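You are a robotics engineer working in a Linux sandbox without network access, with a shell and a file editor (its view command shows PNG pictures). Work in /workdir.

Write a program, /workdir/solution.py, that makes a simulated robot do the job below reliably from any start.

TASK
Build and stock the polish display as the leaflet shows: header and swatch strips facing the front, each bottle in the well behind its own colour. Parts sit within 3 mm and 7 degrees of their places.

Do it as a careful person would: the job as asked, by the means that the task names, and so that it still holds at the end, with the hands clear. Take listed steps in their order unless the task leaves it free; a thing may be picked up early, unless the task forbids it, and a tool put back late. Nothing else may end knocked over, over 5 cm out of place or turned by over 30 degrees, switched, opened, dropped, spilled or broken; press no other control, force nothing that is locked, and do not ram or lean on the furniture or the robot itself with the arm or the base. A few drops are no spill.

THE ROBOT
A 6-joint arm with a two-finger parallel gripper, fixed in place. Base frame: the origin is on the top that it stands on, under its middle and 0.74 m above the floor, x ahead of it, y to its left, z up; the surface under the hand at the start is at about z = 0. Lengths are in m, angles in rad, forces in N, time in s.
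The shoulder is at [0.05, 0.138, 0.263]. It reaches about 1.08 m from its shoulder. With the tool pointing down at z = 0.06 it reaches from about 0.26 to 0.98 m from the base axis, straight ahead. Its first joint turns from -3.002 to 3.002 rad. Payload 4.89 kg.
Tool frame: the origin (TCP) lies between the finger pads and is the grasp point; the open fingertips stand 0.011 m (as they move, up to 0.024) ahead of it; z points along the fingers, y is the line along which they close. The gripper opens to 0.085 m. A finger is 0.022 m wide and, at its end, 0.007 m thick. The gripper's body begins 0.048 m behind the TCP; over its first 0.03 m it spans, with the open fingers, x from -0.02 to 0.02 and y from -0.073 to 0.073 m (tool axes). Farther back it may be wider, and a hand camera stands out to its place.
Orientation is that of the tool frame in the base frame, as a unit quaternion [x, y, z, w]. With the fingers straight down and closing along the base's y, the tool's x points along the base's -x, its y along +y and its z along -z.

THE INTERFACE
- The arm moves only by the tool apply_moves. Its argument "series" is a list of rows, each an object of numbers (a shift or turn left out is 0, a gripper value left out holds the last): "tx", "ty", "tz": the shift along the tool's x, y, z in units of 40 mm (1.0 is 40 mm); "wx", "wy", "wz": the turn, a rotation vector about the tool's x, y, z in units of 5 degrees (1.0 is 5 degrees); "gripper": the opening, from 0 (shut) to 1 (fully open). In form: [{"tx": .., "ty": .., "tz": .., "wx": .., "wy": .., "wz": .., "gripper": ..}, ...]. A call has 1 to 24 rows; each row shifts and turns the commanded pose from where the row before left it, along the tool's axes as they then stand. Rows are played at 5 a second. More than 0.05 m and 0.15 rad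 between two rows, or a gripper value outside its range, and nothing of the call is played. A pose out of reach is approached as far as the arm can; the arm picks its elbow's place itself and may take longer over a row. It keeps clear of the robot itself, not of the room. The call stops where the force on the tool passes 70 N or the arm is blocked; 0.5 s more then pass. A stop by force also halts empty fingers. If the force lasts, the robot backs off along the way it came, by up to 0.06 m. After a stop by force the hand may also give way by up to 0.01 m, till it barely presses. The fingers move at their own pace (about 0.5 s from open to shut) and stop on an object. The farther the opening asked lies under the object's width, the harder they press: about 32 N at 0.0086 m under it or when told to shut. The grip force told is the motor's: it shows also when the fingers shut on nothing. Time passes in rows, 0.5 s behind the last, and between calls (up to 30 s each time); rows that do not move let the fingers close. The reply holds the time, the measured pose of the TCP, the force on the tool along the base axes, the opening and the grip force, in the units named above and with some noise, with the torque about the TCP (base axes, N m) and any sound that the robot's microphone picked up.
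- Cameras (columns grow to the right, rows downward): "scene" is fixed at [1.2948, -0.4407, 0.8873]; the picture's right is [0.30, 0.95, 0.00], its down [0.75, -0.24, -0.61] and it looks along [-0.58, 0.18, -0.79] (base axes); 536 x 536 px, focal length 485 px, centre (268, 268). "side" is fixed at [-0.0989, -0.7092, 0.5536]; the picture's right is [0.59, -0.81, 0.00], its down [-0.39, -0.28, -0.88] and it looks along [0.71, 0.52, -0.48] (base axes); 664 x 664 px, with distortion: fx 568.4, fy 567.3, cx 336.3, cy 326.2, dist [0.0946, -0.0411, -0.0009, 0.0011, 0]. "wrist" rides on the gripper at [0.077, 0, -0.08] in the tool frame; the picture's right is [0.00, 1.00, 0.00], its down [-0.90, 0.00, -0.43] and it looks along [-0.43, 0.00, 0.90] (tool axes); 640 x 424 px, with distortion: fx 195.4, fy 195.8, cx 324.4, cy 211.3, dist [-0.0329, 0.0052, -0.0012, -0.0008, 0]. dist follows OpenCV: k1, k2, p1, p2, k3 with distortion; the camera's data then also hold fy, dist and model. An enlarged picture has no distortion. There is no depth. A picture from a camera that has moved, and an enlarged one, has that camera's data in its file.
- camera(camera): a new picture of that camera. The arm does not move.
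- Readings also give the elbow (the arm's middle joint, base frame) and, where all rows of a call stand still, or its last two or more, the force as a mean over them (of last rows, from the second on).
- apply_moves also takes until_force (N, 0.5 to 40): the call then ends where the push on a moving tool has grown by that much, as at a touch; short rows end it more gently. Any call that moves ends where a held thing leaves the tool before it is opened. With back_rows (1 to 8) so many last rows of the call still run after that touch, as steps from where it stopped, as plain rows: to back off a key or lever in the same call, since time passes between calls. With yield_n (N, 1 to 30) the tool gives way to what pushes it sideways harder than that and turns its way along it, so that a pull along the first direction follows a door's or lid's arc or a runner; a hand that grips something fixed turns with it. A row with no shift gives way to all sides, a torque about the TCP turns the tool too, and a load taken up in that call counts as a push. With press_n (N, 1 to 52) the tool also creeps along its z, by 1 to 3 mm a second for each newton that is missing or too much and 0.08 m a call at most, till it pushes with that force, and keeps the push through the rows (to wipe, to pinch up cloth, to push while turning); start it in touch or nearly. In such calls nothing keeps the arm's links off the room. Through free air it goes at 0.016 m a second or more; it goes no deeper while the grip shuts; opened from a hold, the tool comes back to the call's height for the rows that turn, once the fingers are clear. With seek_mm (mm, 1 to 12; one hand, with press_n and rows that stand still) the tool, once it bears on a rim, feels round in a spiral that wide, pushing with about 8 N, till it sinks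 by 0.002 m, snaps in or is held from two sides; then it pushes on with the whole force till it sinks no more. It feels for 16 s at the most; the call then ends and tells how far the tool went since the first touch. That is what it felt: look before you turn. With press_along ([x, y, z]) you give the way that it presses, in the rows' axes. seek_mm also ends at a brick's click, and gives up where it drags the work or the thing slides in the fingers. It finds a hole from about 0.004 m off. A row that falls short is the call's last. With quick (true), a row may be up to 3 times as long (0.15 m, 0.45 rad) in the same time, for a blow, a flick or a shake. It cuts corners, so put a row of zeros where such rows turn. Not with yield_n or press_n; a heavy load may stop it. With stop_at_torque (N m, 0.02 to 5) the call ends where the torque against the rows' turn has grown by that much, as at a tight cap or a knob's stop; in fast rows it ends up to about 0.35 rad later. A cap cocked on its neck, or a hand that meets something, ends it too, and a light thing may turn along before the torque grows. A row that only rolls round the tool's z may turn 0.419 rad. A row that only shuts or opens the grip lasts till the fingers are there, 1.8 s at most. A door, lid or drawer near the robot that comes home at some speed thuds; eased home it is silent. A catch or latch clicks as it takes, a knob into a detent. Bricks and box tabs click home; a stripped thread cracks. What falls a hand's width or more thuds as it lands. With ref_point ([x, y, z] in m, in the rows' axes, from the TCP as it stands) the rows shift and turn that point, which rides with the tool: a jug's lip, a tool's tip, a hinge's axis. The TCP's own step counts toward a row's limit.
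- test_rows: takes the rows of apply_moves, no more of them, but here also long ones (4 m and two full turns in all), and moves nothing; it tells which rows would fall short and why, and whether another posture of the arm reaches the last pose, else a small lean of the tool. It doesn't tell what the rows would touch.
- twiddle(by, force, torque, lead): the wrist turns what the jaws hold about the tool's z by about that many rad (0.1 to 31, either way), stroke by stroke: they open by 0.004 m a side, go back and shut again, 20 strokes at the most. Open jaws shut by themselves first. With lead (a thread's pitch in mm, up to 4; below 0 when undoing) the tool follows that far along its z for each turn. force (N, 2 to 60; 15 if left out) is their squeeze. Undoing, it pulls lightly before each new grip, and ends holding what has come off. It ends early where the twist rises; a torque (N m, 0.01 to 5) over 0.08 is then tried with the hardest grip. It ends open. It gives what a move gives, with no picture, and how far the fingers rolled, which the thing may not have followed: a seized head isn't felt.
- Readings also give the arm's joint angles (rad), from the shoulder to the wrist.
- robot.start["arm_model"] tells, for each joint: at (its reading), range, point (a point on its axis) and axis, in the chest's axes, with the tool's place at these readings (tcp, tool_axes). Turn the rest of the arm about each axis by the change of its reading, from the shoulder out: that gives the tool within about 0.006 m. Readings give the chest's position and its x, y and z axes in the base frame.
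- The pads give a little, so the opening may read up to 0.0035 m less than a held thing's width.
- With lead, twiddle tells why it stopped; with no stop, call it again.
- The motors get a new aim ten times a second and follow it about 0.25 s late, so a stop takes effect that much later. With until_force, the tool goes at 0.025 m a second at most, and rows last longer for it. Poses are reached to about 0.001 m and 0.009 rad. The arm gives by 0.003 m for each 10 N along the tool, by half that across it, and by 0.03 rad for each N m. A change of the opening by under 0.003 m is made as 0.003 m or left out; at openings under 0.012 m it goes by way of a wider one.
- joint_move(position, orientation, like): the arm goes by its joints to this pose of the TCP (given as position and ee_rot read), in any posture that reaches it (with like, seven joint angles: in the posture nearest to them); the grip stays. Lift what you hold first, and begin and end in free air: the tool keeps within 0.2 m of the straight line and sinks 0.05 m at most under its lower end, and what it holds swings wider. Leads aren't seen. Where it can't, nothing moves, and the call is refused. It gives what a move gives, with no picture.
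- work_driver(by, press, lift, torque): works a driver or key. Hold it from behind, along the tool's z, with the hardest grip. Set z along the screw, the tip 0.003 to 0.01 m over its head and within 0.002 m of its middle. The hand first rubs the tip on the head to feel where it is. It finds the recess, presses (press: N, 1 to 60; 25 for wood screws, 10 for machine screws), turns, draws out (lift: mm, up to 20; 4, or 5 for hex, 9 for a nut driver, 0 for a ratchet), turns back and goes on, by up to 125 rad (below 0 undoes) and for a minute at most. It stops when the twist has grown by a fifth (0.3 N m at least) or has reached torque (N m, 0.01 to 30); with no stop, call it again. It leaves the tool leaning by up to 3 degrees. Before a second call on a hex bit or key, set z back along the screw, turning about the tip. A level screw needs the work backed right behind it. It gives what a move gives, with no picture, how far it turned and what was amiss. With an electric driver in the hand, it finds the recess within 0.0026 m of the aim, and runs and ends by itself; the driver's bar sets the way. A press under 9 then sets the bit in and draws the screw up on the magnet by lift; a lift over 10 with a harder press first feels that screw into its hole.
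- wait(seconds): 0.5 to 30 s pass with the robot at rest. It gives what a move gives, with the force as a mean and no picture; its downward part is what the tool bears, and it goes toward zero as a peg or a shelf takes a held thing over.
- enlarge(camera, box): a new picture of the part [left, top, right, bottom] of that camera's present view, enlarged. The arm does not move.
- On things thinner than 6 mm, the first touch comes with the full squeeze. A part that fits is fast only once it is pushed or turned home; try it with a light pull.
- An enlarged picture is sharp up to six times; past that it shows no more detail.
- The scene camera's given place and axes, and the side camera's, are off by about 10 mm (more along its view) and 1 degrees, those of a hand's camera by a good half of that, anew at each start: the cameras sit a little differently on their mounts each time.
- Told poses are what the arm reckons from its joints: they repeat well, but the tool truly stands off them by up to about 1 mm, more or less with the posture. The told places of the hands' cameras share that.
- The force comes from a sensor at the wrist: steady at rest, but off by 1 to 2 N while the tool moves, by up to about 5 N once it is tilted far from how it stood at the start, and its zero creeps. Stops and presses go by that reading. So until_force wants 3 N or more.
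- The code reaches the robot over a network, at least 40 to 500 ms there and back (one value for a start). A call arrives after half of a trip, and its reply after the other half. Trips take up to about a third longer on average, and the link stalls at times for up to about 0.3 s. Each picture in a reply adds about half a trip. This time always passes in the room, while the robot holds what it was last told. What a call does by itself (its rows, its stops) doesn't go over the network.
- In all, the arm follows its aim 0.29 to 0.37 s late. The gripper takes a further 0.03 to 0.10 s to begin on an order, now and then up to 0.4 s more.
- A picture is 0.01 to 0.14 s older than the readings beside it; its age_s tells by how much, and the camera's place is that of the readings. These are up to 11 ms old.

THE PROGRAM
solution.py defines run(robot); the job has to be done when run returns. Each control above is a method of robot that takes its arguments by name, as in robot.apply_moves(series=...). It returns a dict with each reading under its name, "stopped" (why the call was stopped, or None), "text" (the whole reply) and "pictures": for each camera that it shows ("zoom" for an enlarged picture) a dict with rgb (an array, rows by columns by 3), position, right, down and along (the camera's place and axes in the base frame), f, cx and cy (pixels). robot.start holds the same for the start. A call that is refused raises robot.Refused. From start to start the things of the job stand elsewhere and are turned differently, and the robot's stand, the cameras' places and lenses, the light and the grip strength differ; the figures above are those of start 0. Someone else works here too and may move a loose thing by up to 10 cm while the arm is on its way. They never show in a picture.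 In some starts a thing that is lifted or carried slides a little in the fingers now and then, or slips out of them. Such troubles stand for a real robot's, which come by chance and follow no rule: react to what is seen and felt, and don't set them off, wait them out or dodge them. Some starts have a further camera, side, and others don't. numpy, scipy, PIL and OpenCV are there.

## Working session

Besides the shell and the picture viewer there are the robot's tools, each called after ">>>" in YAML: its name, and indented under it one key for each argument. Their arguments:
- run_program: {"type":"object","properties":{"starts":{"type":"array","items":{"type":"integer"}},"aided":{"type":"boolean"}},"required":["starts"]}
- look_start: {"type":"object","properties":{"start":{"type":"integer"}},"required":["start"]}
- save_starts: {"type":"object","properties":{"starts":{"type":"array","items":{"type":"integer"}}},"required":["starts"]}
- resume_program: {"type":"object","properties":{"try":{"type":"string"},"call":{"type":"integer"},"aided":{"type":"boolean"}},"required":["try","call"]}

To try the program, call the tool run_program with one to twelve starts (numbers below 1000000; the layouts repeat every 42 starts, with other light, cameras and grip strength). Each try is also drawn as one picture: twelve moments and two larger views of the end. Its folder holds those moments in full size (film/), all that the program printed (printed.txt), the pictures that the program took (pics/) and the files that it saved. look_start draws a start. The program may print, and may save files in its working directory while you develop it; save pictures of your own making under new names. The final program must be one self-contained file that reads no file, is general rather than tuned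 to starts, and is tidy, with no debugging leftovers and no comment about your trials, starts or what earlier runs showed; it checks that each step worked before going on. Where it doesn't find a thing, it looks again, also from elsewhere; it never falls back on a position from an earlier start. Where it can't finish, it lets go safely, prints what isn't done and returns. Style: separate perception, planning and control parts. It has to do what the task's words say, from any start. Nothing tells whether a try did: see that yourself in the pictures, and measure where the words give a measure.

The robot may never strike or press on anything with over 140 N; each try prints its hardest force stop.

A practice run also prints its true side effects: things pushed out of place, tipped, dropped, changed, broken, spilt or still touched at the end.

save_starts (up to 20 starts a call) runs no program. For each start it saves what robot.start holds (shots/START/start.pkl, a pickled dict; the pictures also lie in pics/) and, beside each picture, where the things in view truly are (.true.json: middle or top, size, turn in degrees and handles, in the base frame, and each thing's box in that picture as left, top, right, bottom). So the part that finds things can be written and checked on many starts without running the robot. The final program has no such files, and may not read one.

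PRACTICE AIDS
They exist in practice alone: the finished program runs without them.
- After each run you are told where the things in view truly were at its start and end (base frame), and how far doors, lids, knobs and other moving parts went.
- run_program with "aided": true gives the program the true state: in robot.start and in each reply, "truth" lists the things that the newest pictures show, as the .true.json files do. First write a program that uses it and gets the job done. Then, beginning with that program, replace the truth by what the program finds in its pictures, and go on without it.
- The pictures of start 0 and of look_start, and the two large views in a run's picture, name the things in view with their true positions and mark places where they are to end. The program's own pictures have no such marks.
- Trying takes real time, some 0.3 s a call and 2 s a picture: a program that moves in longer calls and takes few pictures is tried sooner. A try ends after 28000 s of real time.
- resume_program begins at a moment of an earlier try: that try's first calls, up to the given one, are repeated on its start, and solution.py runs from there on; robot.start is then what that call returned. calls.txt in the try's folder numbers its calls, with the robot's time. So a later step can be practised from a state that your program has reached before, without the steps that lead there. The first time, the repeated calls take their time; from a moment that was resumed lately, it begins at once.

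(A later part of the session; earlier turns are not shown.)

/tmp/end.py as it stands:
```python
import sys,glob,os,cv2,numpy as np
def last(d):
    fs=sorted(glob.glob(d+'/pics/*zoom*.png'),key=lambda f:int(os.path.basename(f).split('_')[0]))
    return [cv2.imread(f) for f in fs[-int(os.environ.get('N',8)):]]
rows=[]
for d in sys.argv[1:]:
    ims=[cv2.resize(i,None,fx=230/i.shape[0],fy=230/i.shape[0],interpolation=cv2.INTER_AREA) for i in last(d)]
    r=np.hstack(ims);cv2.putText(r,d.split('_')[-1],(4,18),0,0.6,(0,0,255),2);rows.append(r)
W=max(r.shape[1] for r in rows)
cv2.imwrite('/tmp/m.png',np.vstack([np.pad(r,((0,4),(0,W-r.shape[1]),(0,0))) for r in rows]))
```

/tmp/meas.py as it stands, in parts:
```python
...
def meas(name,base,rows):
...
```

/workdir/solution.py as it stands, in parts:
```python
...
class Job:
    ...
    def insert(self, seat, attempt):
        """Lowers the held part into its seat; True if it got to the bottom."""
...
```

View /tmp/m1.png

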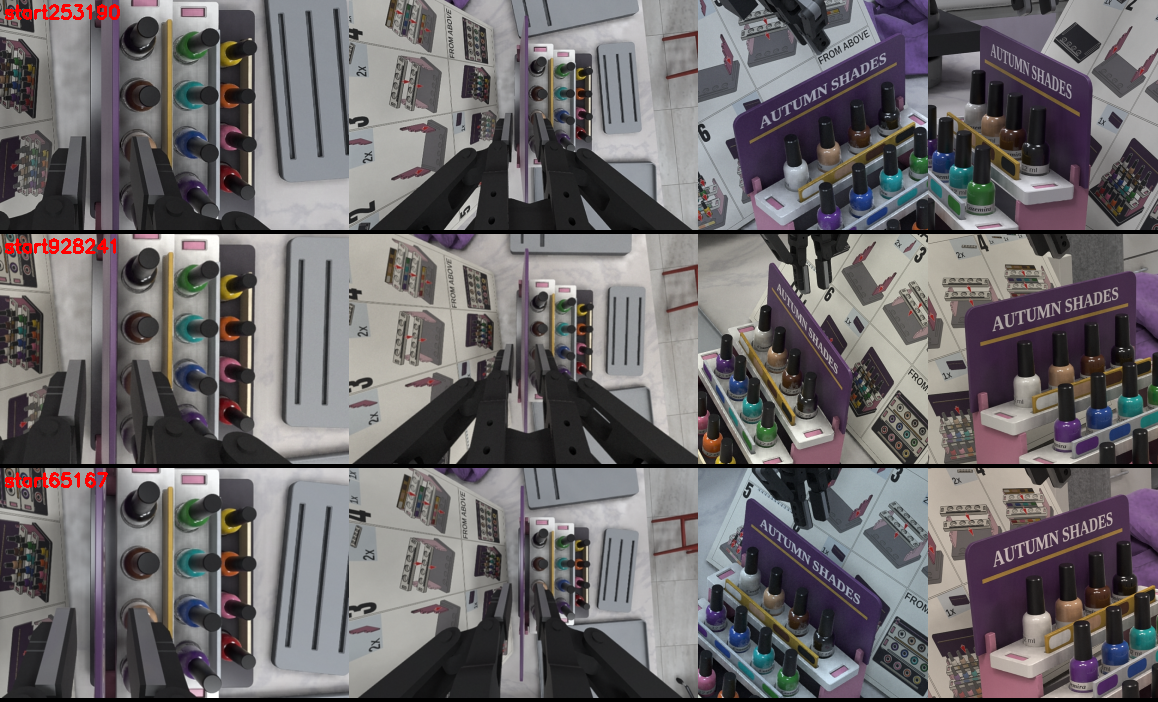

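View /tmp/m2.png

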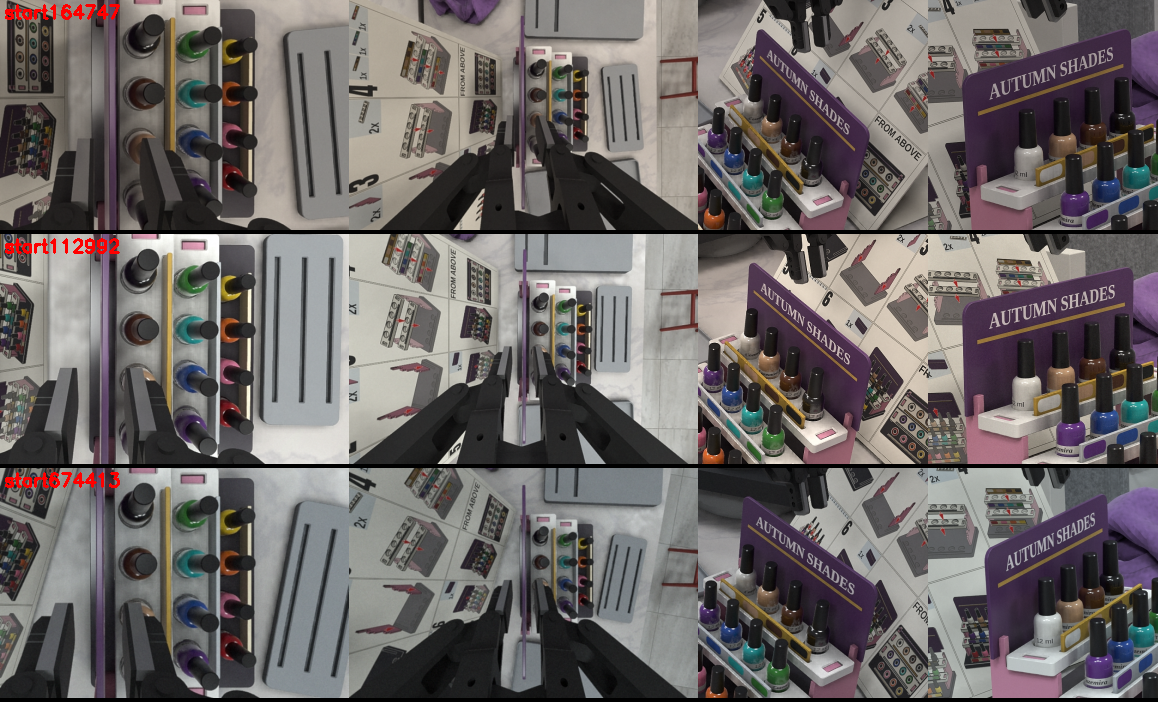

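>>> run_program:
  starts: [923582,377926,579834,649205,856999,531133]
  aided: false

```text
start 923582: the program ran to its end; ended at 843 s after 731 calls; force stops 0; side effects: none; picture: runs/038_start923582/film.png
truly, at the start (base frame, m): display base middle [0.652, -0.196, 0.01], turned 2.0 degrees; stepped side middle [0.908, -0.219, 0.061], turned 5.0 degrees; display tier middle [0.975, -0.417, 0.023], turned 5.0 degrees; stepped side middle [1.012, -0.263, 0.061], turned 5.0 degrees; display tier middle [0.968, -0.334, 0.023], turned 5.0 degrees; header panel middle [0.953, -0.162, 0.065], turned 5.0 degrees; red lacquer bottle middle [0.207, -0.168, 0.042], turned 8.0 degrees; pink lacquer bottle middle [0.381, -0.144, 0.042], turned -15.0 degrees; orange lacquer bottle middle [0.312, -0.372, 0.042], turned 8.0 degrees; yellow lacquer bottle middle [0.226, -0.311, 0.042], turned 8.0 degrees; cream swatch strip middle [0.654, -0.353, 0.017], turned 1.0 degrees; purple lacquer bottle middle [0.39, -0.362, 0.042], turned 8.0 degrees; blue lacquer bottle middle [0.303, -0.3, 0.042], turned 8.0 degrees; teal lacquer bottle middle [0.216, -0.239, 0.042], turned 8.0 degrees; green lacquer bottle middle [0.294, -0.229, 0.042], turned 8.0 degrees; silver swatch strip middle [0.656, -0.421, 0.017], turned 1.0 degrees
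truly, at the end (base frame, m): display base middle [0.652, -0.196, 0.01], turned 2.0 degrees; stepped side middle [0.54, -0.172, 0.063], turned 92.0 degrees; display tier middle [0.652, -0.151, 0.097], turned 2.0 degrees; stepped side middle [0.764, -0.164, 0.063], turned 92.0 degrees; display tier middle [0.653, -0.207, 0.062], turned 2.0 degrees; header panel middle [0.649, -0.112, 0.149], turned 2.0 degrees; red lacquer bottle middle [0.583, -0.257, 0.048], turned -20.0 degrees; pink lacquer bottle middle [0.63, -0.256, 0.048], turned -59.0 degrees; orange lacquer bottle middle [0.679, -0.255, 0.048], turned -6.0 degrees; yellow lacquer bottle middle [0.726, -0.253, 0.048], turned -5.0 degrees; cream swatch strip middle [0.655, -0.281, 0.025], turned 2.0 degrees; purple lacquer bottle middle [0.58, -0.203, 0.097], turned -20.0 degrees; blue lacquer bottle middle [0.628, -0.201, 0.097], turned -6.0 degrees; teal lacquer bottle middle [0.677, -0.199, 0.097], turned 174.0 degrees; green lacquer bottle middle [0.725, -0.197, 0.097], turned 158.0 degrees; silver swatch strip middle [0.653, -0.226, 0.074], turned 2.0 degrees
The display is built and stocked.

start 377926: the program ran to its end; ended at 937 s after 790 calls; force stops 0; side effects: none; picture: runs/038_start377926/film.png
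truly, at the start (base frame, m): display base middle [0.636, -0.26, 0.01], turned -5.0 degrees; stepped side middle [0.897, -0.263, 0.061], turned -6.0 degrees; display tier middle [0.927, -0.47, 0.023], turned -6.0 degrees; stepped side middle [0.991, -0.325, 0.061], turned -6.0 degrees; display tier middle [0.935, -0.387, 0.023], turned -6.0 degrees; header panel middle [0.952, -0.215, 0.065], turned -6.0 degrees; red lacquer bottle middle [0.23, -0.229, 0.042], turned -4.0 degrees; pink lacquer bottle middle [0.386, -0.24, 0.042], turned -4.0 degrees; orange lacquer bottle middle [0.292, -0.45, 0.042], turned -4.0 degrees; yellow lacquer bottle middle [0.22, -0.372, 0.042], turned -4.0 degrees; cream swatch strip middle [0.642, -0.409, 0.017], turned 4.0 degrees; purple lacquer bottle middle [0.37, -0.456, 0.042], turned -4.0 degrees; blue lacquer bottle middle [0.298, -0.378, 0.042], turned -4.0 degrees; teal lacquer bottle middle [0.225, -0.301, 0.042], turned -4.0 degrees; green lacquer bottle middle [0.303, -0.306, 0.042], turned -4.0 degrees; silver swatch strip middle [0.647, -0.477, 0.017], turned 4.0 degrees
truly, at the end (base frame, m): display base middle [0.636, -0.26, 0.01], turned -5.0 degrees; stepped side middle [0.527, -0.223, 0.063], turned 85.0 degrees; display tier middle [0.641, -0.214, 0.097], turned -5.0 degrees; stepped side middle [0.751, -0.242, 0.063], turned 85.0 degrees; display tier middle [0.636, -0.271, 0.062], turned -5.0 degrees; header panel middle [0.645, -0.175, 0.149], turned -5.0 degrees; red lacquer bottle middle [0.561, -0.313, 0.048], turned -26.0 degrees; pink lacquer bottle middle [0.608, -0.317, 0.048], turned -39.0 degrees; orange lacquer bottle middle [0.656, -0.32, 0.048], turned -26.0 degrees; yellow lacquer bottle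 middle [0.704, -0.324, 0.048], turned -9.0 degrees; cream swatch strip middle [0.629, -0.345, 0.025], turned -5.0 degrees; purple lacquer bottle middle [0.566, -0.258, 0.097], turned -25.0 degrees; blue lacquer bottle middle [0.613, -0.261, 0.097], turned 155.0 degrees; teal lacquer bottle middle [0.661, -0.266, 0.097], turned -24.0 degrees; green lacquer bottle middle [0.709, -0.27, 0.097], turned -25.0 degrees; silver swatch strip middle [0.635, -0.289, 0.074], turned -5.0 degrees
left side: it slid in the fingers
right side: it is not in the fingers
The display is built and stocked.

start 579834: the program ran to its end; ended at 836 s after 762 calls; force stops 0; side effects: none; picture: runs/038_start579834/film.png
truly, at the start (base frame, m): display base middle [0.565, -0.201, 0.01], turned 8.0 degrees; stepped side middle [0.865, -0.202, 0.061], turned -5.0 degrees; display tier middle [0.896, -0.409, 0.023], turned -5.0 degrees; stepped side middle [0.96, -0.264, 0.061], turned -5.0 degrees; display tier middle [0.903, -0.326, 0.023], turned -5.0 degrees; header panel middle [0.92, -0.154, 0.065], turned -5.0 degrees; red lacquer bottle middle [0.174, -0.17, 0.042], turned -9.0 degrees; pink lacquer bottle middle [0.328, -0.209, 0.042], turned 179.0 degrees; orange lacquer bottle middle [0.219, -0.395, 0.042], turned -9.0 degrees; yellow lacquer bottle middle [0.153, -0.312, 0.042], turned -9.0 degrees; cream swatch strip middle [0.59, -0.359, 0.017], turned 0.0 degrees; purple lacquer bottle middle [0.296, -0.407, 0.042], turned -9.0 degrees; blue lacquer bottle middle [0.23, -0.324, 0.042], turned -9.0 degrees; teal lacquer bottle middle [0.164, -0.241, 0.042], turned -9.0 degrees; green lacquer bottle middle [0.241, -0.253, 0.042], turned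 -9.0 degrees; silver swatch strip middle [0.59, -0.427, 0.017], turned 0.0 degrees
truly, at the end (base frame, m): display base middle [0.565, -0.201, 0.01], turned 8.0 degrees; stepped side middle [0.45, -0.189, 0.063], turned 98.0 degrees; display tier middle [0.559, -0.155, 0.097], turned 8.0 degrees; stepped side middle [0.672, -0.157, 0.063], turned 98.0 degrees; display tier middle [0.567, -0.211, 0.062], turned 8.0 degrees; header panel middle [0.554, -0.117, 0.149], turned 8.0 degrees; red lacquer bottle middle [0.503, -0.269, 0.048], turned -59.0 degrees; pink lacquer bottle middle [0.55, -0.263, 0.048], turned 159.0 degrees; orange lacquer bottle middle [0.597, -0.256, 0.048], turned -1.0 degrees; yellow lacquer bottle middle [0.645, -0.249, 0.048], turned 0.0 degrees; cream swatch strip middle [0.578, -0.285, 0.025], turned 8.0 degrees; purple lacquer bottle middle [0.496, -0.215, 0.097], turned -16.0 degrees; blue lacquer bottle middle [0.543, -0.207, 0.097], turned -15.0 degrees; teal lacquer bottle middle [0.59, -0.2, 0.097], turned 1.0 degrees; green lacquer bottle middle [0.638, -0.193, 0.097], turned -15.0 degrees; silver swatch strip middle [0.571, -0.23, 0.074], turned 8.0 degrees
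bottle 1 of the bottom row: it is not in the fingers
The display is built and stocked.

start 649205: the program ran to its end; ended at 1035 s after 774 calls; force stops 0; side effects: none; picture: runs/038_start649205/film.png
truly, at the start (base frame, m): display base middle [0.612, -0.155, 0.01], turned -2.0 degrees; stepped side middle [0.845, -0.164, 0.061], turned 4.0 degrees; display tier middle [0.909, -0.363, 0.023], turned 4.0 degrees; stepped side middle [0.949, -0.21, 0.061], turned 4.0 degrees; display tier middle [0.903, -0.28, 0.023], turned 4.0 degrees; header panel middle [0.891, -0.107, 0.065], turned 4.0 degrees; red lacquer bottle middle [0.177, -0.136, 0.042], turned -4.0 degrees; pink lacquer bottle middle [0.317, -0.161, 0.042], turned 119.0 degrees; orange lacquer bottle middle [0.239, -0.357, 0.042], turned -4.0 degrees; yellow lacquer bottle middle [0.166, -0.279, 0.042], turned -4.0 degrees; cream swatch strip middle [0.599, -0.303, 0.017], turned 6.0 degrees; purple lacquer bottle middle [0.316, -0.363, 0.042], turned -4.0 degrees; blue lacquer bottle middle [0.244, -0.285, 0.042], turned -4.0 degrees; teal lacquer bottle middle [0.172, -0.208, 0.042], turned -4.0 degrees; green lacquer bottle middle [0.249, -0.213, 0.042], turned -4.0 degrees; silver swatch strip middle [0.606, -0.37, 0.017], turned 6.0 degrees
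truly, at the end (base frame, m): display base middle [0.612, -0.155, 0.01], turned -2.0 degrees; stepped side middle [0.502, -0.124, 0.063], turned 88.0 degrees; display tier middle [0.615, -0.11, 0.097], turned -2.0 degrees; stepped side middle [0.726, -0.131, 0.063], turned 88.0 degrees; display tier middle [0.613, -0.165, 0.062], turned -2.0 degrees; header panel middle [0.617, -0.071, 0.149], turned -2.0 degrees; red lacquer bottle middle [0.539, -0.212, 0.048], turned -51.0 degrees; pink lacquer bottle middle [0.587, -0.213, 0.048], turned -107.0 degrees; orange lacquer bottle middle [0.635, -0.214, 0.048], turned 174.0 degrees; yellow lacquer bottle middle [0.682, -0.216, 0.048], turned -5.0 degrees; cream swatch strip middle [0.61, -0.24, 0.025], turned -2.0 degrees; purple lacquer bottle middle [0.542, -0.156, 0.097], turned -21.0 degrees; blue lacquer bottle middle [0.589, -0.157, 0.097], turned 159.0 degrees; teal lacquer bottle middle [0.638, -0.159, 0.097], turned 113.0 degrees; green lacquer bottle middle [0.685, -0.16, 0.097], turned 160.0 degrees; silver swatch strip middle [0.613, -0.184, 0.074], turned -2.0 degrees
bottle 1 of the bottom row: it is not in the fingers
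The display is built and stocked.

start 856999: the program ran to its end; ended at 851 s after 745 calls; force stops 0; side effects: none; picture: runs/038_start856999/film.png
truly, at the start (base frame, m): display base middle [0.6, -0.251, 0.01], turned 9.0 degrees; stepped side middle [0.874, -0.25, 0.061], turned 0.0 degrees; display tier middle [0.838, -0.468, 0.023], turned 14.0 degrees; stepped side middle [0.974, -0.303, 0.061], turned 0.0 degrees; display tier middle [0.924, -0.37, 0.023], turned 0.0 degrees; header panel middle [0.924, -0.197, 0.065], turned 0.0 degrees; red lacquer bottle middle [0.208, -0.225, 0.042], turned -7.0 degrees; pink lacquer bottle middle [0.363, -0.244, 0.042], turned -7.0 degrees; orange lacquer bottle middle [0.26, -0.449, 0.042], turned -7.0 degrees; yellow lacquer bottle middle [0.191, -0.368, 0.042], turned -7.0 degrees; cream swatch strip middle [0.59, -0.409, 0.017], turned 0.0 degrees; purple lacquer bottle middle [0.337, -0.458, 0.042], turned -7.0 degrees; blue lacquer bottle middle [0.268, -0.377, 0.042], turned -7.0 degrees; teal lacquer bottle middle [0.199, -0.297, 0.042], turned -7.0 degrees; green lacquer bottle middle [0.277, -0.306, 0.042], turned -7.0 degrees; silver swatch strip middle [0.59, -0.477, 0.017], turned 0.0 degrees
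truly, at the end (base frame, m): display base middle [0.6, -0.251, 0.01], turned 9.0 degrees; stepped side middle [0.485, -0.24, 0.063], turned 99.0 degrees; display tier middle [0.602, -0.26, 0.062], turned 9.0 degrees; stepped side middle [0.706, -0.206, 0.063], turned 99.0 degrees; display tier middle [0.593, -0.205, 0.097], turned 9.0 degrees; header panel middle [0.587, -0.169, 0.149], turned 9.0 degrees; red lacquer bottle middle [0.537, -0.319, 0.048], turned -13.0 degrees; pink lacquer bottle middle [0.585, -0.313, 0.048], turned -28.0 degrees; orange lacquer bottle middle [0.632, -0.305, 0.048], turned -13.0 degrees; yellow lacquer bottle middle [0.68, -0.297, 0.048], turned 3.0 degrees; cream swatch strip middle [0.612, -0.335, 0.025], turned 9.0 degrees; purple lacquer bottle middle [0.529, -0.265, 0.097], turned -13.0 degrees; blue lacquer bottle middle [0.577, -0.256, 0.097], turned 167.0 degrees; teal lacquer bottle middle [0.624, -0.249, 0.097], turned -12.0 degrees; green lacquer bottle middle [0.672, -0.242, 0.097], turned -12.0 degrees; silver swatch strip middle [0.604, -0.279, 0.074], turned 9.0 degrees
header: it needs a closer look
The display is built and stocked.

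start 531133: the program ran to its end; ended at 1093 s after 726 calls; force stops 0; side effects: none; picture: runs/038_start531133/film.png
truly, at the start (base frame, m): display base middle [0.573, -0.257, 0.01], turned -1.0 degrees; stepped side middle [0.881, -0.259, 0.061], turned -3.0 degrees; display tier middle [0.941, -0.482, 0.023], turned 12.0 degrees; stepped side middle [0.978, -0.318, 0.061], turned -3.0 degrees; display tier middle [0.924, -0.381, 0.023], turned -3.0 degrees; header panel middle [0.935, -0.209, 0.065], turned -3.0 degrees; red lacquer bottle middle [0.173, -0.241, 0.042], turned 10.0 degrees; pink lacquer bottle middle [0.327, -0.214, 0.042], turned 10.0 degrees; orange lacquer bottle middle [0.286, -0.44, 0.042], turned 10.0 degrees; yellow lacquer bottle middle [0.197, -0.382, 0.042], turned 10.0 degrees; cream swatch strip middle [0.573, -0.411, 0.017], turned 4.0 degrees; purple lacquer bottle middle [0.363, -0.427, 0.042], turned 10.0 degrees; blue lacquer bottle middle [0.274, -0.369, 0.042], turned 10.0 degrees; teal lacquer bottle middle [0.185, -0.311, 0.042], turned 10.0 degrees; green lacquer bottle middle [0.262, -0.298, 0.042], turned 10.0 degrees; silver swatch strip middle [0.578, -0.478, 0.017], turned 4.0 degrees
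truly, at the end (base frame, m): display base middle [0.573, -0.257, 0.01], turned -1.0 degrees; stepped side middle [0.462, -0.227, 0.063], turned 89.0 degrees; display tier middle [0.575, -0.211, 0.097], turned -1.0 degrees; stepped side middle [0.686, -0.232, 0.063], turned 89.0 degrees; display tier middle [0.574, -0.267, 0.062], turned -1.0 degrees; header panel middle [0.576, -0.172, 0.149], turned -1.0 degrees; red lacquer bottle middle [0.5, -0.315, 0.048], turned 8.0 degrees; pink lacquer bottle middle [0.548, -0.315, 0.048], turned -21.0 degrees; orange lacquer bottle middle [0.596, -0.317, 0.048], turned -6.0 degrees; yellow lacquer bottle middle [0.645, -0.317, 0.048], turned 10.0 degrees; cream swatch strip middle [0.572, -0.342, 0.025], turned -1.0 degrees; purple lacquer bottle middle [0.503, -0.26, 0.097], turned -6.0 degrees; blue lacquer bottle middle [0.549, -0.259, 0.097], turned 175.0 degrees; teal lacquer bottle middle [0.597, -0.26, 0.097], turned 9.0 degrees; green lacquer bottle middle [0.645, -0.262, 0.097], turned -5.0 degrees; silver swatch strip middle [0.573, -0.286, 0.074], turned -1.0 degrees
The display is built and stocked.
```

```bash
cd /workdir && cmp solution.py /tmp/final_v2.py && cmp solution.py runs/038_start531133/solution.py && echo same && cat > /tmp/m38.py <<'EOF'
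import sys;sys.path.insert(0,'/tmp')
from meas import meas
meas(923582,(652,-196,2),[(540,-172,63),(764,-164,63),(653,-207,62),(652,-151,97),(649,-112,149),(583,-257,48),(630,-256,48),(679,-255,48),(726,-253,48),(655,-281,25),(580,-203,97),(628,-201,97),(677,-199,97),(725,-197,97),(653,-226,74)])
meas(377926,(636,-260,-5),[(527,-223,63),(751,-242,63),(636,-271,62),(641,-214,97),(645,-175,149),(561,-313,48),(608,-317,48),(656,-320,48),(704,-324,48),(629,-345,25),(566,-258,97),(613,-261,97),(661,-266,97),(709,-270,97),(635,-289,74)])
meas(579834,(565,-201,8),[(450,-189,63),(672,-157,63),(567,-211,62),(559,-155,97),(554,-117,149),(503,-269,48),(550,-263,48),(597,-256,48),(645,-249,48),(578,-285,25),(496,-215,97),(543,-207,97),(590,-200,97),(638,-193,97),(571,-230,74)])
meas(649205,(612,-155,-2),[(502,-124,63),(726,-131,63),(613,-165,62),(615,-110,97),(617,-71,149),(539,-212,48),(587,-213,48),(635,-214,48),(682,-216,48),(610,-240,25),(542,-156,97),(589,-157,97),(638,-159,97),(685,-160,97),(613,-184,74)])
meas(856999,(600,-251,9),[(485,-240,63),(706,-206,63),(602,-260,62),(593,-205,97),(587,-169,149),(537,-319,48),(585,-313,48),(632,-305,48),(680,-297,48),(612,-335,25),(529,-265,97),(577,-256,97),(624,-249,97),(672,-242,97),(604,-279,74)])
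meas(531133,(573,-257,-1),[(462,-227,63),(686,-232,63),(574,-267,62),(575,-211,97),(576,-172,149),(500,-315,48),(548,-315,48),(596,-317,48),(645,-317,48),(572,-342,25),(503,-260,97),(549,-259,97),(597,-260,97),(645,-262,97),(573,-286,74)])
EOF
python /tmp/m38.py; N=4 python /tmp/end.py runs/038_start923582 runs/038_start377926 runs/038_start579834 && cp /tmp/m.png /tmp/m1.png && N=4 python /tmp/end.py runs/038_start649205 runs/038_start856999 runs/038_start531133 && cp /tmp/m.png /tmp/m2.png; cat runs/03[78]_*/printed.txt | sed 's/.*: //' | sort | uniq -c; grep -l "not in the fingers" runs/03[78]_*/printed.txt | wc -l
```

```text
same
923582 yaw 2.00 worst tierT 1.9 mm [ 1.6 -1.   0. ] | header [-0.1  0.1  0. ] mean 0.9
377926 yaw -4.70 worst header 2.5 mm [2.  1.5 0. ] | header [2.  1.5 0. ] mean 1.3
579834 yaw 8.35 worst purple 1.9 mm [ 1.7 -0.8  0. ] | header [1.3 0.7 0. ] mean 0.9
649205 yaw -1.80 worst header 2.4 mm [2.4 0.1 0. ] | header [2.4 0.1 0. ] mean 1.3
856999 yaw 8.70 worst blue 1.6 mm [0.5 1.5 0. ] | header [-0.4 -1.   0. ] mean 0.9
531133 yaw -1.10 worst purple 2.5 mm [ 2.1 -1.3  0. ] | header [1.4 1.  0. ] mean 0.9
     12 The display is built and stocked.
     10 it is not in the fingers
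      1 it needs a closer look
      2 it slid in the fingers
      1 it was moved
      1 the fingers met something beside it
7
```

View /tmp/m1.png

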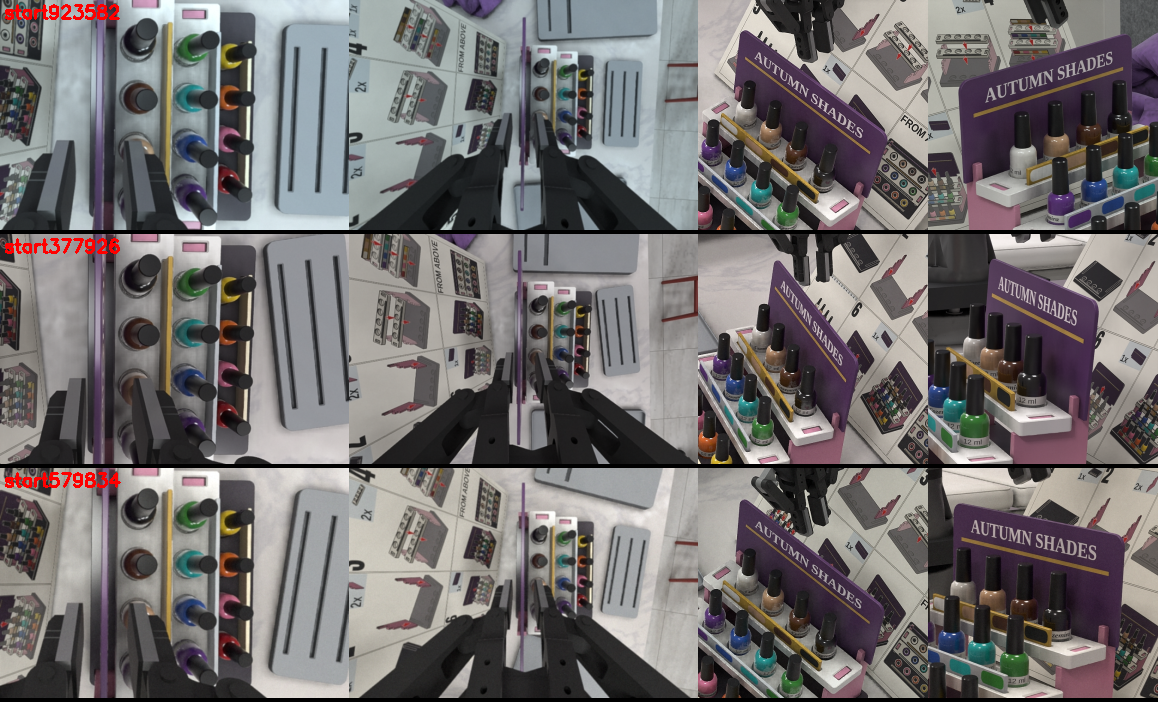

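View /tmp/m2.png

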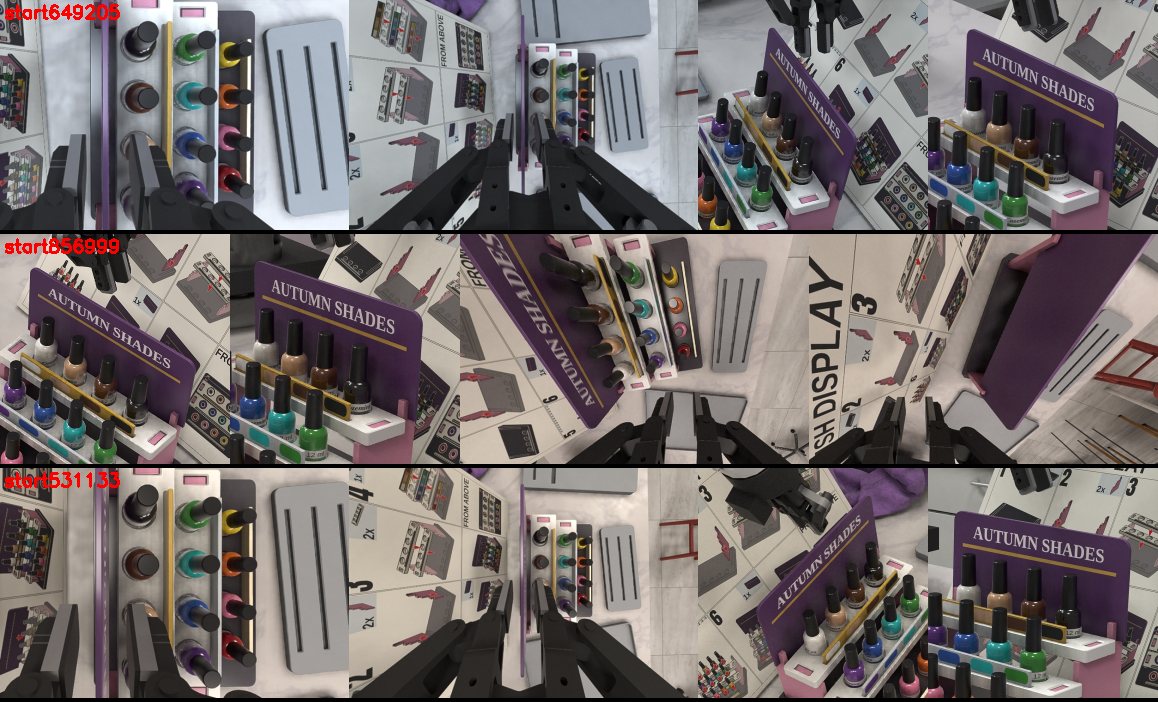

